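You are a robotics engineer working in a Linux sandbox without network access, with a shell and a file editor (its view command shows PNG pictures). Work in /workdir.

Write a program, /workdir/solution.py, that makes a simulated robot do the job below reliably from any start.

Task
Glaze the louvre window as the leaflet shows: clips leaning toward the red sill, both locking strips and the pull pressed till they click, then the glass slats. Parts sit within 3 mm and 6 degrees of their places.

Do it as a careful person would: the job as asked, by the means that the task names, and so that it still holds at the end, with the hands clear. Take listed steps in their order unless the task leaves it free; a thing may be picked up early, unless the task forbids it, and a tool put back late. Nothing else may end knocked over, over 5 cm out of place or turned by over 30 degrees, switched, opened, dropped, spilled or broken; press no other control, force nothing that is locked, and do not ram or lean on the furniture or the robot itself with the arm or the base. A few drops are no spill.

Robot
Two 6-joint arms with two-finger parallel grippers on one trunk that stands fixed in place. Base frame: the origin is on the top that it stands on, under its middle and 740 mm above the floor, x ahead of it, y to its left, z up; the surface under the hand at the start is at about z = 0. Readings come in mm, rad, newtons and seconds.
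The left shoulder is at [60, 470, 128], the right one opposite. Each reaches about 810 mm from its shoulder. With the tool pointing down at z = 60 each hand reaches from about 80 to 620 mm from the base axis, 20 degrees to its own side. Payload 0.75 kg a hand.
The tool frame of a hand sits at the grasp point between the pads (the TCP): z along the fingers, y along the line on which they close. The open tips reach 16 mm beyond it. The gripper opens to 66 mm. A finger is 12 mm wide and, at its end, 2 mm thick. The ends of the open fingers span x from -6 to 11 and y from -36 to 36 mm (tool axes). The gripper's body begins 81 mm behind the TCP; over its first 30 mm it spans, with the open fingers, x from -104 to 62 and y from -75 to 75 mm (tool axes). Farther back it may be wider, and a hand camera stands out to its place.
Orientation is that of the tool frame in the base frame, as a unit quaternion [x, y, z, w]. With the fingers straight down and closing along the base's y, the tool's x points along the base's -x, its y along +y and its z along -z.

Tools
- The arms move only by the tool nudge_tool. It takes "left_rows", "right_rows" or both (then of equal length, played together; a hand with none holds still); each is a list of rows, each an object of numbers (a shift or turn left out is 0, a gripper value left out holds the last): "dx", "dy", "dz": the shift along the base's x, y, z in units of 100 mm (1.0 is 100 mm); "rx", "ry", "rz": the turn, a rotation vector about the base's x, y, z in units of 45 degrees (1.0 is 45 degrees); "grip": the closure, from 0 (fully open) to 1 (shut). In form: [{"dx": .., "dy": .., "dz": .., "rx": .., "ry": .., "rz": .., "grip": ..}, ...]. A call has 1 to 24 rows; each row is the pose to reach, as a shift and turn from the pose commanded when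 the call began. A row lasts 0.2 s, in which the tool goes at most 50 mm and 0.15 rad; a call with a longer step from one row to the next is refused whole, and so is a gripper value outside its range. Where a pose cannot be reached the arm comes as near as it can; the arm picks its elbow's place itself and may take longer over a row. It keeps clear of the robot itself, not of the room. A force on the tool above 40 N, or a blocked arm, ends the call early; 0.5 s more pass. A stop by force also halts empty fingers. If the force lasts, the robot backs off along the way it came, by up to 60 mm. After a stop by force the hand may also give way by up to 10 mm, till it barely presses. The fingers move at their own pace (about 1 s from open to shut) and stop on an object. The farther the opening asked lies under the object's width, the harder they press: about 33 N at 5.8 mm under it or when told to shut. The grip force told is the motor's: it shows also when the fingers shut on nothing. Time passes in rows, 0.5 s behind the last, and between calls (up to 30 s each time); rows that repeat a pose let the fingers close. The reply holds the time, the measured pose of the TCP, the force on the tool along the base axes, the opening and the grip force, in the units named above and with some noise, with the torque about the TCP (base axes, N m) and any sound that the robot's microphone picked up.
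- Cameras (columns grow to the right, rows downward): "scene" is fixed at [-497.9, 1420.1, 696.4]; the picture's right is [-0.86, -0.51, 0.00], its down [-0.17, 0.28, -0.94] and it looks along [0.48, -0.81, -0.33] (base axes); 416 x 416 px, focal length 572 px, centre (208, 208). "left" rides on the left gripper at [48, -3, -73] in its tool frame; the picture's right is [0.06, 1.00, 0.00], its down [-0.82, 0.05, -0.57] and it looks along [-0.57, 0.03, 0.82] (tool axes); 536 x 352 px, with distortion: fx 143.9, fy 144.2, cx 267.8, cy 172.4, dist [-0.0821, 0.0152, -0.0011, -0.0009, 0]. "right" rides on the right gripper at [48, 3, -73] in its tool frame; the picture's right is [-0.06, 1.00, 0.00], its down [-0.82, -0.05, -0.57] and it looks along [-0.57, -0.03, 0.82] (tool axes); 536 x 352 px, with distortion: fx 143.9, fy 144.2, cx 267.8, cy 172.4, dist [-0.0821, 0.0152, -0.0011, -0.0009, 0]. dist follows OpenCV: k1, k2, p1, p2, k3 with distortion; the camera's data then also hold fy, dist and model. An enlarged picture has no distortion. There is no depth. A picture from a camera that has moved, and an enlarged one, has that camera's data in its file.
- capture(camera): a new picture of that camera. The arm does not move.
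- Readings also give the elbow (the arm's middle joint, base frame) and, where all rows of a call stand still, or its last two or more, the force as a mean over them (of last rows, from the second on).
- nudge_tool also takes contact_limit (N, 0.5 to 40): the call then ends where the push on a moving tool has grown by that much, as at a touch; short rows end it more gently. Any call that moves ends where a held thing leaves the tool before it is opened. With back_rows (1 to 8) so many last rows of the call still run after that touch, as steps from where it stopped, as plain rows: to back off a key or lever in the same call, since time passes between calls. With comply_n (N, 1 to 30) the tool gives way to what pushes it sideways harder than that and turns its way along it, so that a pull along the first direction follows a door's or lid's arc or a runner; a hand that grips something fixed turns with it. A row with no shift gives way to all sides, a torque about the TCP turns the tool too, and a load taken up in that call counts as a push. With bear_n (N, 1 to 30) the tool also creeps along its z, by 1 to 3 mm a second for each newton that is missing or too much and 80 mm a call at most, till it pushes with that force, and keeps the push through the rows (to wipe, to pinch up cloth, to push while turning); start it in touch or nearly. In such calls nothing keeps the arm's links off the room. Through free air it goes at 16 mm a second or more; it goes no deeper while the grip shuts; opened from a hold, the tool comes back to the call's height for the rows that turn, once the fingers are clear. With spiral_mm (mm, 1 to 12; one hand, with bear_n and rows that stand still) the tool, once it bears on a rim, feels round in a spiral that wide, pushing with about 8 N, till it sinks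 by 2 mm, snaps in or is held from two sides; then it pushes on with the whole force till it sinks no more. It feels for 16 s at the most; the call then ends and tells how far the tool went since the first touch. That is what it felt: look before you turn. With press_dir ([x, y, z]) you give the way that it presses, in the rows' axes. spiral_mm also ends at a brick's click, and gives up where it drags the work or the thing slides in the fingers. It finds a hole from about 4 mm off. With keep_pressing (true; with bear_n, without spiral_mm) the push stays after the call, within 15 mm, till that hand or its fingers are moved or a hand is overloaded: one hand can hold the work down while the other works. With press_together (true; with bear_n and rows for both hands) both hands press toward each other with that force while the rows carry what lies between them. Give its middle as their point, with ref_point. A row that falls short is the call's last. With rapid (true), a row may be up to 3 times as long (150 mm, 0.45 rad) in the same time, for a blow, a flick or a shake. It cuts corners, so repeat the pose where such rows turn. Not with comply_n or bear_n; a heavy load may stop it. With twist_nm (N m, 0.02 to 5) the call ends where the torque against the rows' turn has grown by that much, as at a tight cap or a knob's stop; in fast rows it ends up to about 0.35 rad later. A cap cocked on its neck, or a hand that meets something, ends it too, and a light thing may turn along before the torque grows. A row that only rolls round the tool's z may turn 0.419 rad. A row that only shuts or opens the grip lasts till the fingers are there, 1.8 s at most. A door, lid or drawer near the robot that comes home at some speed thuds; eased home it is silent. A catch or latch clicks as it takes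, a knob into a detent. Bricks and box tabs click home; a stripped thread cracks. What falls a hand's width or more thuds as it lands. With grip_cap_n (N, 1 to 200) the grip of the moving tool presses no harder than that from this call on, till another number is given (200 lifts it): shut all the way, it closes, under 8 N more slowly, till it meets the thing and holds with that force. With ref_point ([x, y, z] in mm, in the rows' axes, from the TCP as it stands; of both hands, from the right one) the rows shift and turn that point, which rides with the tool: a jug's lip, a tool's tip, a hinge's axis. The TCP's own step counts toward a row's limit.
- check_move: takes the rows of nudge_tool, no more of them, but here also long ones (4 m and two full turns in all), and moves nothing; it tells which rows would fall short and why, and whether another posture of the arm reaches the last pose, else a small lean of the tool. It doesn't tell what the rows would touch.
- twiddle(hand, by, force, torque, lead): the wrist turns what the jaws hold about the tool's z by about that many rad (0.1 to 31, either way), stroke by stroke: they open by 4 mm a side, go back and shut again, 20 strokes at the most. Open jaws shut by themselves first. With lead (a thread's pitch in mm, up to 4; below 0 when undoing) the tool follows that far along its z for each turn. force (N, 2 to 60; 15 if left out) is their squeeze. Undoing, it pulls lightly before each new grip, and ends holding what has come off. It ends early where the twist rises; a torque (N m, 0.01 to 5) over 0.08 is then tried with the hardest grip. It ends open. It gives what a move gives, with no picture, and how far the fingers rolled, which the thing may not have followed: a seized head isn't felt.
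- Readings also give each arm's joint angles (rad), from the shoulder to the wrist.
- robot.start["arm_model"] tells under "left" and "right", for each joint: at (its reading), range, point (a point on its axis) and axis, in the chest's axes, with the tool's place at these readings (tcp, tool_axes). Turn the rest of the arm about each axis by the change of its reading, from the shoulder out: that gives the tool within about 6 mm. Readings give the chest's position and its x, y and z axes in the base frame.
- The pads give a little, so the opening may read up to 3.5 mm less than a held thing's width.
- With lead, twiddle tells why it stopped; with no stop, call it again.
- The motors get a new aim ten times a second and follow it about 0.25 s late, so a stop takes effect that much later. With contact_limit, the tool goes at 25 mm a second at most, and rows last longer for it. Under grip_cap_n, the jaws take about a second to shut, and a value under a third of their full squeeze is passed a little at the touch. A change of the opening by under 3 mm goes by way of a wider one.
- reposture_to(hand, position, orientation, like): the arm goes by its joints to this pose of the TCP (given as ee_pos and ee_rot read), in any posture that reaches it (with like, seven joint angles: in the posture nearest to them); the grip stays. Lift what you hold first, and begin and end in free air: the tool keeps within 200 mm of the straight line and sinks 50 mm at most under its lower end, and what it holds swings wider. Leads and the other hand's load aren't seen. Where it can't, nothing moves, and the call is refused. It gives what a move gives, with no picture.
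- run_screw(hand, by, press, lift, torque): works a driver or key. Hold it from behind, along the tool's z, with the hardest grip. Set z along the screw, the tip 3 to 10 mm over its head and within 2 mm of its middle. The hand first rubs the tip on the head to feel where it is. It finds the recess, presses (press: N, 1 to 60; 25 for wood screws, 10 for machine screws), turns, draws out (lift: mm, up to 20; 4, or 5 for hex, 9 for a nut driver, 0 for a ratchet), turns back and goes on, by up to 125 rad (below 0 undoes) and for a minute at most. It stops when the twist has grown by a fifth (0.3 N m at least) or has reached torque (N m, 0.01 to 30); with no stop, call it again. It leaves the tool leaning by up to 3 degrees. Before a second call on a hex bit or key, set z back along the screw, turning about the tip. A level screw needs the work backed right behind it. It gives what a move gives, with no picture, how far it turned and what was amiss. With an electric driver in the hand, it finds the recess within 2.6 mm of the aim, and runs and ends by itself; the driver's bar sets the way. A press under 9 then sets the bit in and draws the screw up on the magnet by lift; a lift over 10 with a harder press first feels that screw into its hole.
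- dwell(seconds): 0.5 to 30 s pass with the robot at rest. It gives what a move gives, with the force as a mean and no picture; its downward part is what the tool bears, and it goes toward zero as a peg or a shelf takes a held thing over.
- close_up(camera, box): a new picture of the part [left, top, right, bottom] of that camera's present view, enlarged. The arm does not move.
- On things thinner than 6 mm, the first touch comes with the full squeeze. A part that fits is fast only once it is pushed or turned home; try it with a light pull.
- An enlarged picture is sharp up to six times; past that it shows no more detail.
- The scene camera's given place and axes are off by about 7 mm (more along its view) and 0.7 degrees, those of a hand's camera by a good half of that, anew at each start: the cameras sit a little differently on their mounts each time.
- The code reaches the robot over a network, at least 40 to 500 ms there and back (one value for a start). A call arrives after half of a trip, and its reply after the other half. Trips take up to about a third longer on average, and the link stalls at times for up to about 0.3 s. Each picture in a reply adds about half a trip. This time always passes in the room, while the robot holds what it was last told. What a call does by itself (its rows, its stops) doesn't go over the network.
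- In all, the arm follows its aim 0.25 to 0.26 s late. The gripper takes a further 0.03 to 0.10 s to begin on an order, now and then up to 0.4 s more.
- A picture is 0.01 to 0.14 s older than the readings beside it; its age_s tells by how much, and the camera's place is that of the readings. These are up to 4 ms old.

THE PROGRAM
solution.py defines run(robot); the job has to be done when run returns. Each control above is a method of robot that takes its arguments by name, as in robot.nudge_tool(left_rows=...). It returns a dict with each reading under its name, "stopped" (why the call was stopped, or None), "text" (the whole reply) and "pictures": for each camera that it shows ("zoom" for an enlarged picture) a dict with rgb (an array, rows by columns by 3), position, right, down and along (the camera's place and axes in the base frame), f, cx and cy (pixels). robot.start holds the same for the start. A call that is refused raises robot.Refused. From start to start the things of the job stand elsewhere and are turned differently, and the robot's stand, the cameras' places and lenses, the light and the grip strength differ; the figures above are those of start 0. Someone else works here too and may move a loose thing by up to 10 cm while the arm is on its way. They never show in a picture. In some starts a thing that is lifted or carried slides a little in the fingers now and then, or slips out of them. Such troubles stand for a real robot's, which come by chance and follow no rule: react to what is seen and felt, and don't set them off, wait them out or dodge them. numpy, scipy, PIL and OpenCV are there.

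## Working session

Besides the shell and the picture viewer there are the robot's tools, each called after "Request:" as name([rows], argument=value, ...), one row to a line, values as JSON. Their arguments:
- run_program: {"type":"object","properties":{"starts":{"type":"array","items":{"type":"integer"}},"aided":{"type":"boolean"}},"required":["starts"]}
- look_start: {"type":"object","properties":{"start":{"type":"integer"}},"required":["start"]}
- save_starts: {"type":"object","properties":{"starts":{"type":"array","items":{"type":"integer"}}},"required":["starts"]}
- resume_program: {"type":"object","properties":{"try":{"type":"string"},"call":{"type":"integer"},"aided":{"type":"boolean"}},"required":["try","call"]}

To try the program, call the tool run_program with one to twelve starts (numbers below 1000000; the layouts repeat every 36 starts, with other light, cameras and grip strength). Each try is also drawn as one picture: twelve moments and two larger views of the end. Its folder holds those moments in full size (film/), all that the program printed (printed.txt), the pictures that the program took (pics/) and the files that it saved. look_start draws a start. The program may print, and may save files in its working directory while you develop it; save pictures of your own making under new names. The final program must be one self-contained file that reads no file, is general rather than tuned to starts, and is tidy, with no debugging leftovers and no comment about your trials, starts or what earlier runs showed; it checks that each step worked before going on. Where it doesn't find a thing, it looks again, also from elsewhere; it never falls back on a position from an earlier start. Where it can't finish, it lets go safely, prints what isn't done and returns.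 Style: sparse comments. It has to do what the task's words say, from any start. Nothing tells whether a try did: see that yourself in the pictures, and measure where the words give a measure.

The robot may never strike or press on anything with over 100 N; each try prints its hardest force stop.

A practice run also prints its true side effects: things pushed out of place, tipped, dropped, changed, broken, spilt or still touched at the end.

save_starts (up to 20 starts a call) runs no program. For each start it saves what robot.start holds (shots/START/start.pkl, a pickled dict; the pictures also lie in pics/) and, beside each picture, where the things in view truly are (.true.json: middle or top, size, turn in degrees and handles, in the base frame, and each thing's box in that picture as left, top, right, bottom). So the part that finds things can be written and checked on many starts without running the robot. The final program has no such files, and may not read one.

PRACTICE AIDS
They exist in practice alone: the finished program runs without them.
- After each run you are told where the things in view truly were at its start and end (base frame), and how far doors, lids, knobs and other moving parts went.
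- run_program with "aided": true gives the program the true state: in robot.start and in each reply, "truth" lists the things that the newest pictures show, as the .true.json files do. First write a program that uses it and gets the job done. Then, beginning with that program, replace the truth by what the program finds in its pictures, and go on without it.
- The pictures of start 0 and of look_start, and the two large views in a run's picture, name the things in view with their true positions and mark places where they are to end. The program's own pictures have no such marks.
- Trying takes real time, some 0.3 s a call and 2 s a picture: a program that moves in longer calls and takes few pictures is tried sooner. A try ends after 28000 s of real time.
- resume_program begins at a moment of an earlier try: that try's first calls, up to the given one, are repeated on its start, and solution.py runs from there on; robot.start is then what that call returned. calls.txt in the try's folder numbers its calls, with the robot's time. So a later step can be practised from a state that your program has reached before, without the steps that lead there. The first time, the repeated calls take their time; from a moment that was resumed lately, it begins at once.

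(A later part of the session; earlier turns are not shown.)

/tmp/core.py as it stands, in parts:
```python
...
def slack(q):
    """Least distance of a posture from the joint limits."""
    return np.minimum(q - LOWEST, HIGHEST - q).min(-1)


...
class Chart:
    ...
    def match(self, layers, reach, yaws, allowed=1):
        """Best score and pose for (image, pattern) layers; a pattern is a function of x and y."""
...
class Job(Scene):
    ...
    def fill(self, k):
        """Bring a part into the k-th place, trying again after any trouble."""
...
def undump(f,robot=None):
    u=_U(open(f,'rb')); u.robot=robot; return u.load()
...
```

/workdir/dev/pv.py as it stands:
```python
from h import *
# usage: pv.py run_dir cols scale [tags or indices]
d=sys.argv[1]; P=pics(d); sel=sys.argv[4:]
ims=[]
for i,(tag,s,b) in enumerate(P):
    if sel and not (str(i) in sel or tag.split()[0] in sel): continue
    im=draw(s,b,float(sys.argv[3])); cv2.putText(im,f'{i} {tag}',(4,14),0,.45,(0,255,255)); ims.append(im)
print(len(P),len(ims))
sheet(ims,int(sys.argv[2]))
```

```bash
cd /workdir; f(){ awk "/> fill.* $2\$/,/> fill.* $3\$/" runs/024_start$1/log.txt | grep -vE "stops so far|sight .* True|settle|grasp|back_off|^> " | cut -c1-130; }; f 77 7 8 | head -60; echo; echo =====83; f 83 6 7 | head -90
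```

```text
   seek strip 0.93 [ 397.8 -109.2   17. ] tilt 2 low 2.3 pic 70
   plan 7.9 right [ 0. 29.  8.] [-0.   -0.64 -0.77] 21 34
   #316 r approach w34.0 z58.2 miss [ 0.7 -0.2  0.7] [ 0.3 -0.1 -0.1] F [ 3. 10. -2.]
   fit approach strip q 0.89 d [-0.09  0.1   5.54] [ 0.69 -1.68 -0.2 ] pic 72
   width 20.1 of 21.0
   bring right [ inf 7.57]
   #327 l approach w34.0 z179.4 miss [ 0.7 -0.1 -1.1] [-0.2 -0.   0.3] F [ 15. -11.   3.]
   fit approach strip q 0.90 d [-1.11  2.41 -9.84] [1.71 0.35 0.45] pic 74
   width 20.1 of 21.0
   bring left [2.69]
   #340 l insert w20.1 z65.7 miss [0.8 0.4 0. ] [-0.1 -0.3 -0.1] F [ 1. -0.  4.]
   fit check_grip strip q 0.84 d [-3.59 -0.26  1.71] [-0.83 -0.14 -0.05] pic 76
   tips [[-0.2, 2.9, 20.3], [-0.5, 2.8, 16.2]]
   #345 l enter_peg w20.1 z58.9 miss [-0.6  0.6 -0.5] [-0.1  0.   0. ] F [-11.   4.   0.]
   #349 l enter_peg w20.1 z53.6 miss [ 0.3 -0.7  5.1] [ 0.2 -0.3  0.2] F [ 5. -2. 12.]
   heights [8.5  7.34]
   #350 l enter_peg w20.1 z51.8 miss [ 0.8 -0.9  3.4] [ 0.2 -0.5  0.2] F [12. -5.  0.]
   wiggled [7.08 5.1 ]
   #351 l insert w20.1 z64.8 miss [-0.5 -0.   0. ] [ 0.  -0.1 -0. ] F [-0.  1. -6.]
   sight right False 0.49 [ 0.71  2.52 -0.28  0.1  -0.04  0.08]
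   fit check_grip strip q 0.85 d [ 0.07 -0.01 -0.39] [ 0.32 -0.49  0.13] pic 79
   tips [[0.4, 2.1, 19.5], [-1.0, 2.1, 18.9]]
   #354 l enter_peg w20.1 z60.0 miss [-0.1  0.2 -0.1] [ 0.  -0.1 -0.1] F [-10.   3.   1.]
   #356 l enter_peg w20.1 z52.8 miss [-0.2 -0.1  3.8] [-0.1 -0.1  0.2] F [ 1. -0.  9.]
   heights [6.84 6.62]
   #357 l enter_peg w20.1 z51.9 miss [ 1.  -1.2  2.8] [ 0.1 -0.2  0.2] F [12. -4. -1.]
   wiggled [6.14 5.31]
   fit check_grip strip q 0.83 d [0.31 0.15 1.59] [ 1.3  -1.23  0.05] pic 81
   tips [[0.2, 1.4, 4.8], [-2.4, 1.4, 8.7]]
   #360 l insert w20.1 z64.9 miss [ 0.1 -0.1  0.2] [ 0.  -0.1 -0.2] F [-1. -0. -6.]
   fit check_grip strip q 0.86 d [ 0.2   0.07 -0.71] [-0.34 -0.08  0.  ] pic 83
   tips [[0.5, 1.0, 18.5], [-3.4, 1.0, 20.4]]
   #363 l enter_peg w20.1 z58.1 miss [ 0.3  0.2 -1.6] [-0.1  0.1 -0.1] F [ 2. -2.  2.]
   #367 l enter_peg w20.1 z50.8 miss [-0.1 -0.   2.1] [0.1 0.1 0.1] F [1. 0. 5.]
   heights [5.06 5.27]
   #368 l enter_peg w20.1 z50.2 miss [ 0.4 -0.2  1.5] [-0.1  0.1  0.1] F [13. -5. -2.]
   wiggled [4.27 4.86]
   fit check_grip strip q 0.87 d [0.88 0.9  0.82] [ 0.41 -0.89  0.07] pic 85
   tips [[1.6, 0.5, 4.3], [1.1, 0.5, 6.1]]
   #371 l insert w20.1 z63.5 miss [-1.1  0.2 -0.3] [ 0.  -0.  -0.1] F [-0.  0. -7.]
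   fit check_grip strip q 0.72 d [ 0.27 -0.89 -0.59] [-0.4   0.18 -0.15] pic 87
   tips [[1.0, 1.0, 18.1], [0.3, 1.0, 18.0]]
   #374 l enter_peg w20.1 z59.2 miss [-0.3 -0.4 -0.3] [-0.1  0.1  0. ] F [-2. -1.  2.]
   #376 l enter_peg w20.1 z50.4 miss [ 0.5 -0.4  1.9] [0.  0.1 0.3] F [ 5. -2.  7.]
   heights [4.7  5.23]
   #377 l enter_peg w20.1 z50.0 miss [ 0.8 -1.   1.5] [ 0.3 -0.1  0.1] F [12. -4. -2.]
   wiggled [4.66 4.33]
   fit check_grip strip q 0.84 d [-2.3   0.06  1.63] [ 1.61 -0.07 -0.  ] pic 89
   tips [[-0.8, 2.4, 2.7], [-1.9, 2.3, 8.8]]
   #380 l insert w20.1 z65.0 miss [-0.7 -0.2  0. ] [ 0.1 -0.1 -0.2] F [ 0.  0. -6.]
   fit check_grip strip q 0.79 d [ 1.17  0.01 -0.99] [-0.24  0.56  0.04] pic 91
   tips [[-0.1, 1.6, 18.1], [-3.2, 1.6, 22.8]]
   #383 l enter_peg w20.1 z60.5 miss [0.1 0.4 0.9] [-0.1  0.2  0.2] F [0. 1. 3.]
   #386 l enter_peg w20.1 z52.6 miss [ 0.2 -0.2  4. ] [ 0.  -0.1 -0.2] F [ 1. -1.  8.]
   heights [7.24 6.72]
   #387 l enter_peg w20.1 z49.3 miss [ 0.6 -0.5  0.7] [ 0.2 -0.2 -0.1] F [12. -5. -2.]
   wiggled [3.94 3.19]
   fit check_grip strip q 0.76 d [-0.07  0.77  1.28] [ 1.73 -0.63  0.27] pic 93
   tips [[1.7, 1.0, 1.5], [-1.5, 0.9, 7.9]]
   #390 l insert w20.1 z66.4 miss [-0.6  0.   0.8] [ 0.   0.  -0.1] F [ 1. -1. -7.]

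=====83
   seek strip 0.88 [ 352.9 -306.6   13.9] tilt 1 low 3.4 pic 89
   plan 2.8 right [ 0. 29.  8.] [-0.   -0.5  -0.87] 21 34
   #388 r approach w33.4 z55.9 miss [-1.5  0.2 -0. ] [ 0.  -0.1 -0.3] F [-2. -6.  0.]
   fit approach strip q 0.81 d [-1.92 -0.07  5.82] [ 0.17 -1.31  0.  ] pic 91
   width 20.1 of 21.0
   bring right [2.54]
   #398 r insert w20.1 z65.6 miss [0.5 0.3 0.1] [ 0.2 -0.2  0.1] F [1. 1. 3.]
   fit check_grip strip q 0.72 d [ 1.07 -1.01 -0.66] [-0.   -0.04 -0.45] pic 93
   tips [[0.6, 0.6, 14.1], [2.1, 0.6, 14.9]]
   #402 r enter_peg w20.1 z61.6 miss [-0.9 -0.5 -0.6] [ 0.  -0.  -0.1] F [ 8. 21. -2.]
   #404 r enter_peg w19.9 z56.2 miss [0.9 1.1 5. ] [-0.5 -0.4 -0.1] F [-2. -6.  7.]
   heights [7.29 9.07]
   #405 r enter_peg w19.9 z56.0 miss [0.4 2.6 4.8] [-0.5 -0.5  0.2] F [ 6. 18. -1.]
   wiggled [7.06 9.01]
   #406 r insert w19.9 z66.9 miss [ 0.1  2.3 -0. ] [-0.3  0.2  0.1] F [ 2.  6. -5.]
   fit check_grip strip q 0.82 d [ 2.35  0.16 -0.58] [ 0.97 -0.13  0.23] pic 96
   tips [[-4.9, 2.8, 19.8], [-6.3, 2.8, 16.8]]
   #409 r enter_peg w19.9 z60.6 miss [ 0.1  0.7 -1.6] [-0.   0.  -0.2] F [ 9. 21. -1.]
   #411 r enter_peg w19.9 z52.1 miss [ 0.4 -0.   0.8] [-0.  -0.3 -0. ] F [-2. -4.  4.]
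   heights [3.34 4.63]
   #412 r enter_peg w19.9 z51.8 miss [0.7 1.2 0.5] [-0.1 -0.1  0.1] F [ 8. 22. -2.]
   wiggled [3.28 3.82]
   fit check_grip strip q 0.79 d [-0.29  0.    0.67] [-1.18  0.15 -0.14] pic 98
   tips [[0.5, -0.3, 1.1], [0.5, -0.3, 6.2]]
   #415 r insert w19.9 z68.5 miss [0.5 1.  0.3] [-0.2  0.  -0. ] F [ 1.  5. -5.]
   fit check_grip strip q 0.82 d [-0.33  0.12  0.28] [-0.02 -0.83  0.06] pic 100
   tips [[-0.1, 0.4, 18.6], [-0.7, 0.4, 23.7]]
   #418 r enter_peg w19.9 z62.8 miss [-0.2  0.5  0.8] [-0.1  0.2 -0. ] F [ -7. -18.  -2.]
   #420 r enter_peg w19.9 z53.5 miss [0.6 0.5 2.5] [ 0.  -0.3 -0.3] F [2. 4. 6.]
   heights [4.99 6.37]
   #421 r enter_peg w19.9 z51.9 miss [0.5 0.9 0.9] [-0.3  0.   0.1] F [ 7. 22. -2.]
   wiggled [3.9  3.85]
   fit check_grip strip q 0.81 d [ 0.38 -0.05  0.31] [-0.97  0.3   0.09] pic 102
   tips [[0.4, -0.4, 2.3], [-1.4, -0.4, 6.0]]
   #424 r insert w19.9 z68.4 miss [-0.3  0.9  0.8] [-0.2  0.2  0. ] F [ 1.  1. -7.]
   fit check_grip strip q 0.80 d [-0.24  0.12  0.21] [ 0.04 -0.81  0.06] pic 104
   tips [[-0.5, -0.5, 19.3], [-2.5, -0.5, 22.2]]
   #427 r enter_peg w19.9 z62.2 miss [0.1 1.  0.2] [-0.   0.1  0.1] F [ -4. -10.  -0.]
   #431 r enter_peg w19.9 z53.3 miss [ 0.7 -0.3  2.3] [ 0.3 -0.2 -0.2] F [-2. -5.  4.]
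   heights [5.05 5.72]
   #432 r enter_peg w19.9 z51.2 miss [0.5 1.1 0.2] [-0.2 -0.1  0.2] F [ 8. 24. -2.]
   wiggled [3.02 3.44]
   fit check_grip strip q 0.79 d [ 0.38 -0.02  0.48] [-1.15  0.49  0.  ] pic 106
   tips [[0.4, -0.2, 1.4], [-1.1, -0.3, 6.3]]
   #435 r insert w19.9 z67.4 miss [ 0.1  0.4 -0.6] [-0.2 -0.1 -0.1] F [ 1.  3. -5.]
   fit check_grip strip q 0.78 d [0.15 0.16 0.29] [ 0.07 -0.99  0.06] pic 108
   tips [[-0.6, 0.2, 18.0], [-2.5, 0.1, 22.8]]
   #438 r enter_peg w19.9 z62.8 miss [0.4 0.7 1. ] [-0.3  0.1  0.3] F [ -6. -14.  -1.]
   #442 r enter_peg w19.9 z51.5 miss [0.8 1.1 0.6] [-0.1 -0.5  0. ] F [2. 6. 4.]
   heights [2.83 5.01]
   #443 r enter_peg w19.9 z50.7 miss [-0.2  1.1 -0.2] [-0.3 -0.   0.1] F [ 7. 19. -2.]
   wiggled [2.81 2.84]
   fit check_grip strip q 0.82 d [-0.04  0.   -0.3 ] [ 0.01  0.51 -0.14] pic 111
   tips [[0.4, -0.3, 2.9], [1.9, -0.3, 2.4]]
   #446 r push w19.9 z48.3 miss [0.5 0.4 3.1] [-0.3 -0.6  0.1] F [3. 8. 8.]
   heights [-0.57  1.38]
   #447 r push w19.9 z48.2 miss [0.8 0.4 8.4] [ 0.  -0.7  0.2] F [ 1.  8. 12.]
   heights [-1.72  3.29]
   #448 r push w19.9 z48.1 miss [ 0.8  1.2 14.7] [-0.3 -1.   0.5] F [-3. -4. 14.]
   heights [-3.36  5.82]
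   #449 r push w19.9 z47.9 miss [ 2.3  2.2 21.1] [-0.6 -1.6  0.6] F [-2.  3. 18.]
   heights [-5.9   9.82]
   #450 r push w19.9 z48.3 miss [ 1.   1.6 28.4] [-0.9 -1.4  0.4] F [-2.  2. 24.]
   heights [-7.53 13.82]
   #451 r insert w19.9 z72.3 miss [ 0.5 -0.6 -1.5] [ 0.1  0.  -0.1] F [ 0.  2. -6.]
!!  the strip does not go in
   examine 0.96 [ 0.18  1.12 -5.43  7.96  0.84  0.38] pic 113
   bring right [7.22  inf]
   #466 r insert w19.9 z66.0 miss [-0.3  0.4 -0.8] [ 0.1 -0.  -0.1] F [1. 2. 4.]
   fit check_grip strip q 0.70 d [ 0.29 -0.47  0.12] [ 0.65 -2.55 -0.48] pic 115
   tips [[-1.1, -0.3, 16.9], [1.3, -0.3, 14.2]]
   #470 r enter_peg w19.9 z61.1 miss [-0.9  1.2 -1.2] [ 0.1 -0.1 -0.1] F [ -4. -11.   0.]
   #474 r enter_peg w19.9 z55.5 miss [-0.1 -1.   4.2] [ 0.2 -0.  -0.1] F [ -5. -11.   5.]
   heights [7.18 7.37]
   #475 r enter_peg w19.9 z54.7 miss [ 1.4 -0.3  3.4] [-0.3 -0.4  0.3] F [ 2.  9. -3.]
   wiggled [5.86 7.37]
   #476 r insert w19.9 z66.3 miss [-0.5  0.4 -0.5] [-0.1  0.2 -0.1] F [ 0.  3. -6.]
   fit check_grip strip q 0.71 d [-0.31 -0.03 -1.09] [ 1.61 -0.86 -0.29] pic 117
   tips [[0.3, 0.6, 20.6], [1.4, 0.5, 14.7]]
   #479 r enter_peg w19.9 z62.3 miss [ 0.1 -0.4 -0.1] [-0.2  0.1  0. ] F [ -5. -19.  -0.]
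   #481 r enter_peg w19.9 z55.8 miss [1.2 0.6 4.4] [-0.  -0.6 -0.1] F [1. 5. 8.]
   heights [6.55 8.97]
   #482 r enter_peg w19.9 z55.6 miss [ 2.1 -0.4  4.3] [-0.  -0.5  0.1] F [ 7. 22. -1.]
   wiggled [6.46 8.69]
   #483 r insert w19.9 z67.9 miss [-0.2  0.8  0.7] [0.  0.2 0.1] F [ 0.  0. -6.]
   fit check_grip strip q 0.72 d [ 0.49  0.17 -0.33] [ 0.78 -0.66  0.3 ] pic 119
   tips [[-1.3, 2.1, 20.7], [-1.8, 2.1, 19.0]]
   #486 r enter_peg w19.9 z59.8 miss [-0.  -1.  -2.4] [ 0.3  0.2 -0.1] F [0. 3. 2.]
   #488 r enter_peg w19.9 z56.8 miss [0.5 0.3 5.6] [ 0.  -0.4 -0.2] F [-4. -9.  6.]
   heights [8.07 9.52]
```

```bash
cd /workdir; for k in 6 7 8 9 10 11; do grep -h "^END $k " runs/024_start*/log.txt | cut -c1-110; done; grep -h "^END [0-5] " runs/024_start*/log.txt | awk '{if ($3<.62||$5>2) print}' | cut -c1-110
```

```text
END 6 0.92 off 0.8 apart 1.8 turned 3.1 [ 0.57  0.38 -0.52 -0.13 -3.08 -0.03] True pic 68
END 6 0.86 off 1.1 apart 2.2 turned 1.1 [-0.57 -0.91 -0.11  0.52 -0.97  0.31] True pic 66
END 6 0.90 off 1.5 apart 2.4 turned 1.1 [-1.4  -0.24  0.45  0.24  1.01 -0.34] True pic 81
END 6 0.81 off 1.0 apart 2.0 turned 2.5 [ 0.11  0.02  1.02 -0.08  2.45 -0.39] True pic 146
END 6 0.92 off 1.6 apart 2.3 turned 0.6 [-0.77  1.43 -0.08 -0.51 -0.16 -0.18] True pic 90
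END 6 0.94 off 0.8 apart 1.5 turned 1.6 [-0.14 -0.15 -0.79  0.16  1.57  0.01] True pic 77
END 6 0.88 off 1.7 apart 2.5 turned 0.7 [-0.74 -0.88 -1.19  0.27  0.66 -0.2 ] True pic 182
END 6 0.91 off 0.6 apart 1.2 turned 2.2 [ 0.54  0.04 -0.2   0.07  2.25 -0.01] True pic 97
END 7 0.89 off 1.0 apart 1.8 turned 2.0 [-0.1  -0.08  1.01 -0.16 -2.    0.06] False pic 101
END 7 0.87 off 0.8 apart 1.7 turned 3.9 [-0.56  0.67  0.21 -0.13  3.93  0.07] True pic 150
END 7 0.90 off 1.3 apart 2.1 turned 2.7 [-0.46  1.17 -0.39 -0.29  2.72 -0.06] True pic 91
END 7 0.82 off 1.2 apart 2.8 turned 2.8 [-0.78 -0.53 -0.85  0.22  2.74 -0.36] True pic 161
END 7 0.83 off 0.8 apart 1.4 turned 1.8 [-0.43  0.23  0.62 -0.11 -1.77  0.09] True pic 110
END 7 0.81 off 1.6 apart 3.3 turned 3.1 [ 0.69  0.3   1.42  0.05  3.02 -0.51] True pic 102
END 7 0.73 off 1.0 apart 2.1 turned 1.5 [ 0.58  0.74  0.38  0.21  1.43 -0.31] True pic 193
END 7 0.80 off 1.2 apart 3.2 turned 1.4 [-0.54 -0.88 -0.6   0.61  0.93  0.93] True pic 108
END 8 0.94 off 0.7 apart 0.8 turned 0.1 [ 0.52  0.36  0.39  0.06 -0.02  0.  ] True pic 115
END 8 0.90 off 1.9 apart 2.3 turned 1.2 [-1.5   0.11  1.05  1.06 -0.51  0.  ] True pic 165
END 8 0.92 off 0.9 apart 1.1 turned 0.5 [-0.68 -0.07  0.51 -0.31 -0.45  0.  ] True pic 100
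END 8 0.92 off 0.6 apart 0.8 turned 0.6 [-0.02 -0.47  0.41 -0.02  0.58 -0.  ] True pic 169
END 8 0.96 off 0.8 apart 1.0 turned 0.7 [-0.29 -0.64  0.48 -0.07  0.67  0.  ] True pic 118
END 8 0.88 off 0.4 apart 0.5 turned 0.3 [-0.33  0.1   0.23  0.03  0.26 -0.  ] True pic 115
END 8 0.95 off 0.5 apart 0.5 turned 0.2 [ 0.15  0.16  0.42  0.2   0.11 -0.  ] True pic 201
END 8 0.94 off 1.0 apart 1.5 turned 1.3 [ 0.48  0.19  0.88  1.16  0.52 -0.  ] True pic 123
END 9 0.87 off 0.8 apart 1.1 turned 0.6 [-0.41 -0.41  0.53  0.59  0.06 -0.04] False pic 142
END 9 0.87 off 1.5 apart 2.1 turned 1.0 [-0.23 -0.49  1.44 -1.01  0.03 -0.13] False pic 118
END 9 0.95 off 1.8 apart 3.6 turned 1.5 [-0.87  1.38  0.86  1.27 -0.78  0.1 ] False pic 128
END 9 0.58 off 2.6 apart 4.3 turned 3.3 [-0.3  -0.52  2.55 -3.26 -0.15  0.04] False pic 125
END 9 0.78 off 1.4 apart 2.0 turned 0.4 [ 0.84  1.05  0.29  0.17 -0.17 -0.27] False pic 212
END 9 0.90 off 2.0 apart 3.1 turned 0.8 [-1.46  1.08  0.72  0.67  0.5  -0.13] False pic 133
END 10 0.91 off 1.8 apart 2.3 turned 0.5 [-0.23 -1.29  1.22  0.13  0.31 -0.41] False pic 152
END 10 0.85 off 1.3 apart 1.8 turned 1.2 [-0.34  0.12  1.24  1.16  0.02  0.08] False pic 128
END 10 0.96 off 1.4 apart 1.6 turned 0.3 [-0.73  0.73  1.01  0.26 -0.08 -0.06] False pic 138
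END 10 0.75 off 2.7 apart 3.1 turned 0.3 [-0.76  0.53  2.54  0.28  0.13 -0.03] False pic 135
END 10 0.92 off 1.0 apart 2.5 turned 0.8 [-0.29  0.98 -0.17 -0.53 -0.36  0.48] False pic 222
END 10 0.81 off 1.4 apart 1.7 turned 0.3 [ 1.09 -0.51  0.72 -0.25 -0.07 -0.11] False pic 143
END 11 0.88 off 1.7 apart 2.6 turned 1.0 [ 0.32  0.68  1.48 -0.92 -0.38 -0.04] False pic 162
END 11 0.88 off 1.4 apart 1.9 turned 1.0 [ 0.34  0.54  1.27 -0.97 -0.    0.05] False pic 139
END 11 0.75 off 1.3 apart 2.3 turned 0.7 [ 0.61  1.11 -0.43  0.56  0.39  0.21] False pic 154
END 11 0.81 off 2.0 apart 2.3 turned 0.3 [-0.45  1.49  1.22 -0.06  0.27  0.08] False pic 145
END 11 0.88 off 0.9 apart 1.8 turned 0.5 [ 0.01  0.66 -0.57 -0.2   0.   -0.44] False pic 234
END 11 0.78 off 0.9 apart 1.0 turned 0.1 [-0.02 -0.64  0.7  -0.08 -0.03  0.06] False pic 153
```

```bash
cd /workdir; f(){ awk "/> fill.* $2\$/,/> fill.* $3\$/" runs/024_start$1/log.txt | grep -vE "stops so far|sight .* True|settle|grasp|back_off" | cut -c1-130; }; f 78 9 10 | head -50; echo; echo =====83; f 83 9 10 | head -60
```

```text
> fill #608 t1179 cpu92 9
> pick #608 t1179 cpu92
> locate #608 t1179 cpu92 ('slat', [381.0, 467.0, 52.0])
   seek slat 0.85 [378.7 466.6  53.8] tilt 0 low 8.4 pic 167
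   plan 0.0 left [ 0.  0. 27.] [-0.  0. -1.] 5 18
   #616 l approach w17.7 z124.2 miss [ 0.6  0.7 -1.6] [-0.1  0.1  0.2] F [10.  0.  2.]
   fit approach slat q 1.00 d [-0.35 -0.84 -0.24] [-0.06 -0.27 -0.09] pic 169
   width 4.6 of 5.0
   bring left [0.]
> insert #622 t1207 cpu93 left 9
   sight left False 0.57 [-0.17 -0.1  -0.08 -0.01  0.11 -0.04]
   #626 l insert w4.6 z151.5 miss [-0.3  0.1 -1.4] [-0.3  0.3 -0. ] F [ 2. -1.  3.]
   fit check_grip slat q 0.92 d [ 1.24 -0.6   1.91] [-1.99  0.54 -0.12] pic 172
   tips [[0.3, 1.1, 75.3], [0.3, 0.7, 78.9]]
   #630 l enter_slat w4.6 z156.8 miss [ 0.   1.3 -1.2] [-0.2  0.1  0.1] F [11. -7. -1.]
   #634 l enter_slat w4.6 z139.9 miss [ 8.9  2.7 15.6] [ 1.4 -1.9 -0.3] F [-7. 12. 11.]
   sight right False 0.35 [ 1.24 -1.43  1.32  0.12 -0.02 -0.13]
   sight left False 0.05 [ 0.07  0.13  0.06 -0.01 -0.   -0.01]
   sight right False 0.37 [-0.22 -8.41  3.82 -0.04  0.06  0.18]
!!  the frame is not where it was
> recover #636 t1232 cpu95
   sight right False 0.54 [-4.01 -0.    1.    0.07  0.31  0.18]
   sight right False 0.67 [11.34  9.28  8.17  0.59  0.18  0.17]
   sight right False 0.54 [ 0.32 -0.67  0.51 -0.04 -0.03  0.02]
   examine 0.95 [-0.83  2.54 -0.14  2.41  1.88  0.22] pic 182
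   bring left [0.01]
> insert #648 t1253 cpu98 left 9
   #651 l insert w4.6 z152.3 miss [-0.7  0.5 -0.6] [-0.4 -0.   0.2] F [ 2. -1.  3.]
   sight right False 0.43 [-0.96  0.45 -0.26 -0.05  0.1   0.04]
   sight right False 0.44 [-0.99  0.86 -0.21  0.02  0.12  0.04]
!!  the frame is not where it was
> recover #654 t1269 cpu99
   examine 0.97 [ 1.37  0.28 -1.36  0.6   0.55 -0.02] pic 189
   bring left [0.02]
> insert #666 t1292 cpu102 left 9
   #670 l insert w4.6 z154.5 miss [-0.7  0.4 -0.3] [-0.1 -0.2  0. ] F [1. 0. 2.]
   sight right False 0.50 [ 2.02 -0.09 -0.54 -0.12 -0.06  0.01]
   sight right False 0.54 [-0.19 -1.23 -0.85 -0.09 -0.12 -0.05]
!!  the frame is not where it was
> recover #673 t1310 cpu103
   sight right False 0.54 [ 6.1  -1.45  2.21  0.59 -0.46 -0.37]
   examine 0.97 [-0.74 -0.41 -1.84 -0.28 -0.36 -0.07] pic 194
   bring left [0.02]
> insert #685 t1331 cpu106 left 9
   #689 l insert w4.6 z156.0 miss [-0.7  0.2 -0.5] [-0.3 -0.1  0.2] F [1. 0. 2.]
   sight right False 0.56 [ 0.98  0.21 -0.59 -0.05 -0.25 -0.03]
   sight right False 0.58 [ 0.56 -1.08 -1.59  0.06 -0.35 -0.1 ]
!!  the frame is not where it was
> recover #692 t1351 cpu107
   sight right False 0.35 [-0.88  3.27 -1.    0.14  0.6  -0.98]

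=====83
> fill #663 t1373 cpu98 9
> pick #663 t1373 cpu98
> locate #663 t1373 cpu98 ('slat', [311.0, 218.0, 54.0])
   seek slat 0.89 [310.9 221.   53.9] tilt 0 low 8.6 pic 171
   plan 1.0 left [ 0.  0. 27.] [-0.34  0.   -0.94] 5 18
   #671 l approach w18.0 z121.3 miss [ 0.  -0.1 -1.8] [ 0.  -0.1 -0. ] F [-7.  3. -2.]
   fit approach slat q 0.89 d [ 0.24  0.89 -1.11] [ 0.3   0.19 -0.17] pic 173
   width 4.5 of 5.0
   bring left [1.14]
> insert #678 t1402 cpu99 left 9
   #681 l insert w4.5 z142.4 miss [-1.   1.2 -9. ] [0.8 0.7 0.2] F [-5.  9. -1.]
   fit check_grip slat q 0.86 d [-0.31  1.27 -0.28] [ 0.6  -0.43  0.36] pic 175
   tips [[-2.4, -7.7, 72.1], [-2.5, -7.6, 68.7]]
   #686 l enter_slat w4.5 z154.4 miss [-0.7 -0.3 -3.7] [0.3 0.3 0.1] F [-8. 16. -4.]
!!  the left arm does not reach
> recover #688 t1424 cpu99
   examine 0.84 [ 1.02 -0.74 -0.27  0.46  0.41 -0.1 ] pic 177
   bring left [1.12]
> insert #693 t1430 cpu100 left 9
   #698 l insert w4.5 z151.4 miss [-0.7 -0.4 -0.4] [ 0.1 -0.1 -0.2] F [-2.  2.  0.]
   fit check_grip slat q 0.88 d [-0.99  0.14  0.46] [-0.34 -0.37  0.19] pic 179
   tips [[-0.2, -3.6, 76.7], [-0.2, -2.0, 75.1]]
   #703 l enter_slat w4.5 z158.4 miss [-0.9 -0.8  0.4] [-0.2 -0.2  0.2] F [-8. 18. -6.]
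!!  the left arm does not reach
> recover #704 t1459 cpu101
   examine 0.91 [-1.09 -0.48 -0.45  0.21  0.41  0.24] pic 181
   bring left [1.09]
> insert #709 t1465 cpu102 left 9
   #714 l insert w4.5 z147.6 miss [-1.3  1.  -4.8] [0.6 0.4 0. ] F [-6. 10. -2.]
   fit check_grip slat q 0.94 d [-1.25  1.    1.14] [-0.08 -0.27 -0.04] pic 183
   tips [[-2.7, -4.0, 76.2], [-2.7, -4.4, 73.9]]
   #719 l enter_slat w4.5 z158.3 miss [-0.7 -0.6  0.5] [-0.2 -0.  -0. ] F [-8. 18. -5.]
!!  the left arm does not reach
> recover #721 t1496 cpu103
   examine 0.92 [ 0.05 -0.14  0.82 -0.27  0.29  0.37] pic 185
   bring left [1.27]
> insert #726 t1501 cpu104 left 9
   #731 l insert w4.5 z146.4 miss [-1.  -0.4 -4.8] [ 0.6  0.5 -0. ] F [-5.  8. -3.]
   fit check_grip slat q 0.84 d [-0.34 -0.61 -0.31] [ 0.33 -0.26 -0.31] pic 187
   tips [[1.0, -4.0, 72.3], [1.0, -6.4, 70.7]]
   #737 l enter_slat w4.5 z159.8 miss [ 0.2 -0.7  1.8] [-0.2 -0.1  0. ] F [-8. 18. -6.]
!!  the left arm does not reach
> recover #739 t1534 cpu105
   examine 0.88 [-0.19 -0.23  0.96  0.27  0.18  0.25] pic 189
   bring left [1.04]
> insert #744 t1540 cpu106 left 9
   #749 l insert w4.5 z147.2 miss [-0.1  1.8 -3.6] [0.5 0.5 0.1] F [-8. 14. -4.]
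   fit check_grip slat q 0.91 d [-0.09  0.82 -0.77] [ 0.12  0.45 -0.06] pic 191
   tips [[-2.8, -2.2, 73.0], [-2.8, -3.0, 73.5]]
!!  the left arm does not reach
> recover #753 t1565 cpu108
   examine 0.86 [-0.75 -1.87  1.6  -0.24  0.39  0.24] pic 193
   bring left [1.17]
> insert #758 t1574 cpu109 left 9
   #763 l insert w4.5 z154.1 miss [-1.5 -0.9  2.1] [-0.  -0.  -0.2] F [-2.  1. -0.]
   fit check_grip slat q 0.94 d [-0.66  0.93  0.88] [-0.18 -0.06 -0.01] pic 195
   tips [[-0.1, -2.1, 79.0], [-0.1, -1.3, 78.6]]
!!  the left arm does not reach
> recover #767 t1600 cpu110
   examine 0.91 [-0.29 -0.57  0.06  0.17  0.22  0.2 ] pic 197
```

```bash
cd /workdir; grep -n "heard" runs/024_start77/log.txt | cut -c1-150; cd dev; python3 - <<'E'
from h import *
M=undump('/workdir/runs/024_start83/moves.pkl')
for m in M[-60:-30]:
    if m[0]=='left': print(m[1],(m[3]-m[1])*1000,'%.2f'%slack(m[1]))
E
OMP_NUM_THREADS=1 python3 pv.py 024_start78 4 .75 171 172 174 175 176 177 184 185 187 188 191 192
```

```text
301:   #301 nudge_tool | None | heard: snap
502:   #477 nudge_tool | None | heard: snap
[-1.11  0.95  0.38  0.36  1.25  0.61] [-2.21 -1.76  2.96  3.3  -2.49 -3.64] -0.04
[-1.11  0.95  0.39  0.36  1.23  0.61] [ 0.52 -3.83 11.37 -5.07 -3.04  2.49] -0.03
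[-1.11  0.95  0.39  0.36  1.23  0.61] [ 0.85  7.27 -8.06  5.09  5.21 -4.59] -0.03
[-1.11  0.81  0.59  0.33  1.12  0.6 ] [ 1.98 -3.82  6.38 -3.27 -1.43 -3.08] 0.17
[-1.09  0.85  0.61  0.32  1.07  0.61] [ -1.35  14.12 -15.94  -2.98  14.76   0.53] 0.19
[-1.11  0.93  0.41  0.37  1.23  0.6 ] [ -0.78   4.25 -12.45   1.43   3.77   1.98] -0.01
[-1.11  0.94  0.41  0.36  1.22  0.6 ] [ -1.28  10.51 -12.07  -0.88  11.88  -0.93] -0.01
[-1.11  0.94  0.41  0.36  1.22  0.6 ] [-1.04  2.3   0.15  2.35 -2.3   0.5 ] -0.01
[-1.11  0.79  0.63  0.34  1.09  0.59] [-1.48  3.92 -4.27 -2.42  4.24  3.58] 0.21
[-1.09  0.83  0.65  0.33  1.03  0.6 ] [ 1.29  3.07  1.41 -1.64  7.89  2.72] 0.23
[-1.12  0.8   0.6   0.34  1.12  0.59] [  1.23   2.65 -12.8    1.78   8.63  -2.61] 0.18
[-1.09  0.84  0.62  0.34  1.06  0.59] [-3.07  1.51 -9.44  0.93  7.73 -4.21] 0.20
[-1.12  0.8   0.6   0.34  1.12  0.59] [-1.04 -7.15  7.46  0.22 -0.53 -0.97] 0.18
[-1.09  0.84  0.62  0.33  1.06  0.6 ] [-0.79 -5.89 14.77  2.01 -4.3  -4.59] 0.20
[-1.12  0.82  0.57  0.34  1.14  0.59] [-0.02  0.26 -6.02 -1.21  3.08  1.46] 0.15
[-1.09  0.85  0.6   0.34  1.08  0.59] [-1.92 -2.01  1.34  0.83 -2.42 -3.93] 0.18
262 12
```

View /workdir/v/a.png

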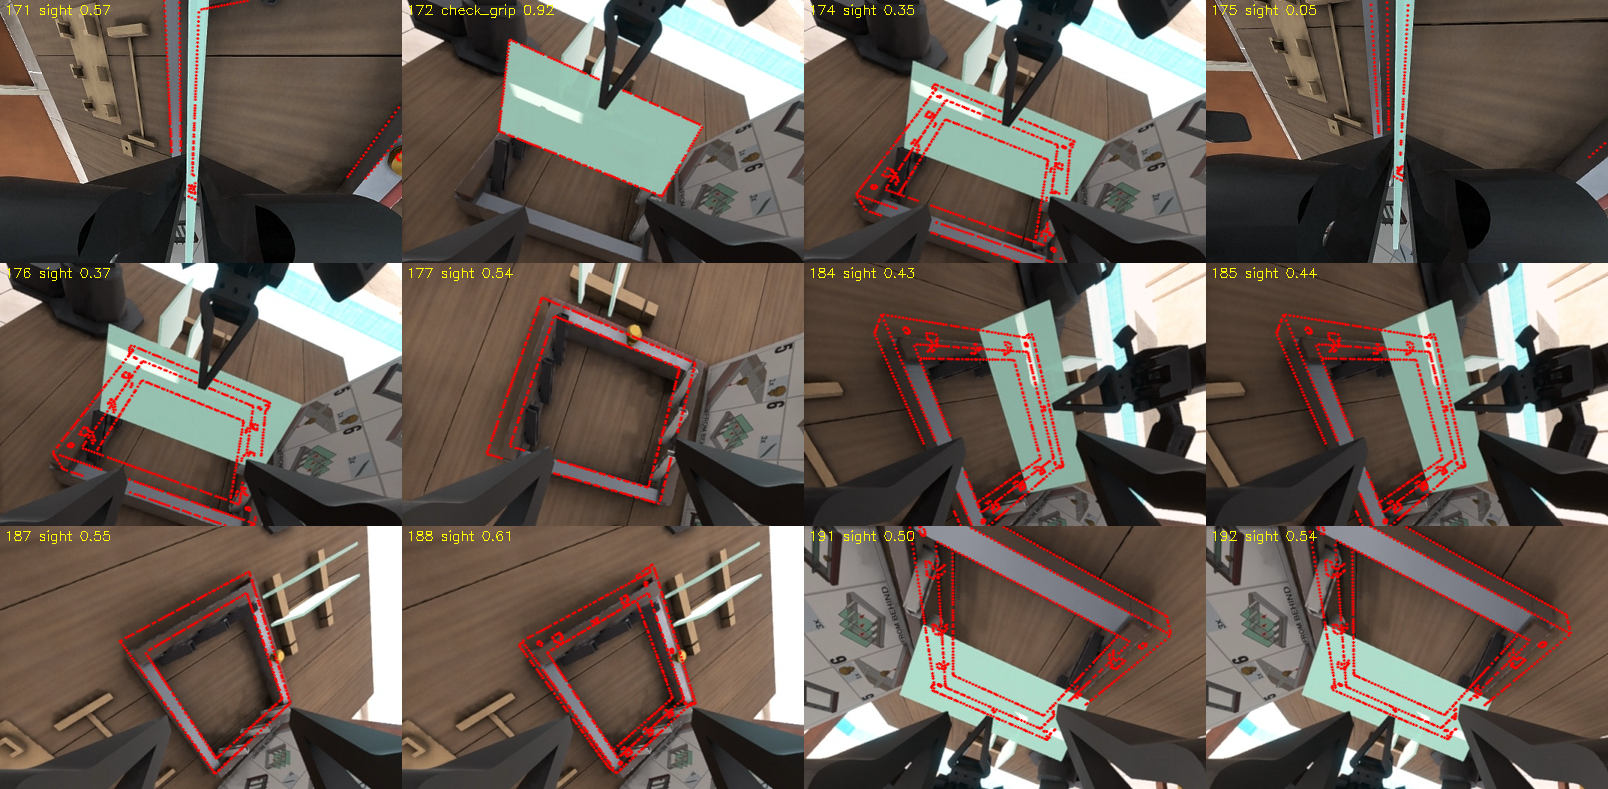

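```bash
cd /workdir/dev; python3 - <<'E'
import re,numpy as np
np.set_printoptions(precision=2,suppress=True,linewidth=200)
for s in (77,78,82,83,84,87,90,91,99):
    k=0;Q={}
    for l in open(f'/workdir/runs/024_start{s}/log.txt'):
        m=re.match(r'> fill.* (\d+)$',l)
        if m:k=int(m[1])
        m=re.match(r'\s+sight (\w+) (\w+) ([\d.]+)',l)
        if m: Q.setdefault(0 if k<3 else 1 if k<6 else 2 if k<9 else 3,[]).append(float(m[3]))
    print(s,*[(np.percentile(v,[10,50]),len(v)) for v in Q.values()])
E
for s in 78 87 91 99 90; do echo == $s; grep -B4 "frame is not where" ../runs/024_start$s/log.txt | grep -E "sight|frame is" | head -14 | cut -c1-90; done
```

```text
77 (array([0.77, 0.86]), 15) (array([0.78, 0.83]), 15) (array([0.7, 0.8]), 42) (array([0.69, 0.82]), 37)
78 (array([0.72, 0.8 ]), 15) (array([0.73, 0.79]), 19) (array([0.47, 0.71]), 65) (array([0.43, 0.61]), 95)
82 (array([0.75, 0.81]), 15) (array([0.46, 0.78]), 32) (array([0.65, 0.75]), 19) (array([0.67, 0.78]), 29)
83 (array([0.64, 0.8 ]), 15) (array([0.7 , 0.82]), 15) (array([0.61, 0.71]), 66) (array([0.66, 0.81]), 36)
84 (array([0.78, 0.82]), 15) (array([0.7, 0.9]), 15) (array([0.68, 0.74]), 19) (array([0.67, 0.76]), 21)
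87 (array([0.75, 0.82]), 15) (array([0.72, 0.86]), 15) (array([0.58, 0.75]), 26) (array([0.73, 0.81]), 21)
90 (array([0.68, 0.83]), 22) (array([0.73, 0.83]), 15) (array([0.6 , 0.73]), 96) (array([0.64, 0.72]), 21)
91 (array([0.68, 0.82]), 18) (array([0.67, 0.79]), 18) (array([0.48, 0.71]), 101)
99 (array([0.73, 0.83]), 15) (array([0.75, 0.85]), 15) (array([0.61, 0.77]), 32) (array([0.75, 0.83]), 21)
== 78
   sight left False 0.49 [ 0.24  1.26  0.39 -0.1   0.    0.24]
   sight left False 0.45 [ 5.54 -0.19 -1.29 -0.08 -0.14 -0.03]
!!  the frame is not where it was
   sight right False 0.35 [ 1.24 -1.43  1.32  0.12 -0.02 -0.13]
   sight left False 0.05 [ 0.07  0.13  0.06 -0.01 -0.   -0.01]
   sight right False 0.37 [-0.22 -8.41  3.82 -0.04  0.06  0.18]
   sight left True 0.88 [ 8.3   3.31 -3.63 -0.03 -0.02 -0.03]
!!  the frame is not where it was
   sight right False 0.43 [-0.96  0.45 -0.26 -0.05  0.1   0.04]
   sight left True 0.91 [-0.16  0.2  -0.21  0.04 -0.04  0.01]
   sight right False 0.44 [-0.99  0.86 -0.21  0.02  0.12  0.04]
   sight left True 0.93 [ 0.08  0.09 -0.06  0.04 -0.02  0.01]
!!  the frame is not where it was
   sight right False 0.50 [ 2.02 -0.09 -0.54 -0.12 -0.06  0.01]
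== 87
   sight left False 0.56 [ 0.8   0.07  0.66  0.3  -0.37 -0.01]
   sight right True 0.87 [-0.72  0.49 -1.2  -0.02  0.21  0.22]
   sight left False 0.55 [ 0.73  0.15  0.9   0.47 -0.36  0.03]
   sight right True 0.87 [-0.24 -0.01 -0.06 -0.01  0.08  0.08]
!!  the frame is not where it was
== 91
   sight left False 0.44 [ 0.4  -1.95 -1.01  0.18  0.14  0.13]
   sight left False 0.50 [ 4.19 -6.34 -0.7   0.08 -0.03 -0.01]
!!  the frame is not where it was
   sight left False 0.26 [ 0.87 -1.18 -0.71 -0.02  0.27 -0.24]
   sight left False 0.57 [ 3.63 -8.61 -0.74 -0.05  0.08  0.44]
!!  the frame is not where it was
== 99
   sight left False 0.36 [ 0.77 -0.35 -0.15 -0.02 -0.11  0.06]
   sight left False 0.49 [ 2.54 -5.78 -3.92 -0.02  0.16 -0.23]
!!  the frame is not where it was
== 90
   sight right False 0.56 [ 1.14 -0.19 -1.06  0.1  -0.17 -0.1 ]
   sight left True 0.96 [-0.2   0.11  0.08 -0.01  0.02  0.01]
   sight right False 0.57 [ 0.96 -0.3  -0.73  0.07 -0.09 -0.11]
   sight left True 0.96 [-0.04 -0.01 -0.   -0.    0.01  0.01]
!!  the frame is not where it was
```

```bash
cd /workdir; wc -l src/*.py; cat mk.sh; ls runs | tail -5
```

```text
   170 src/a_geo.py
   188 src/b_shapes.py
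   112 src/c_kinds.py
   318 src/d_vision.py
   144 src/dz_find.py
   264 src/e_arm.py
   146 src/f_rig.py
   140 src/g_plan.py
   169 src/h_job.py
   370 src/i_job.py
    40 src/x_ctl.py
    94 src/x_dev.py
    43 src/x_e1.py
    25 src/x_e2.py
    31 src/x_e3.py
    32 src/x_e4.py
    21 src/x_foot.py
    12 src/x_full.py
    45 src/x_meas.py
    42 src/x_survey.py
  2406 total
#!/bin/bash
cd /workdir
export LC_ALL=C
if [ -z "$1" ]; then cat src/[a-w]*_*.py > solution.py; else cat src/[a-w]*_*.py src/x_dev.py src/$1 > solution.py; fi
python3 -m py_compile solution.py && wc -l solution.py
024_start84
024_start87
024_start90
024_start91
024_start99
```

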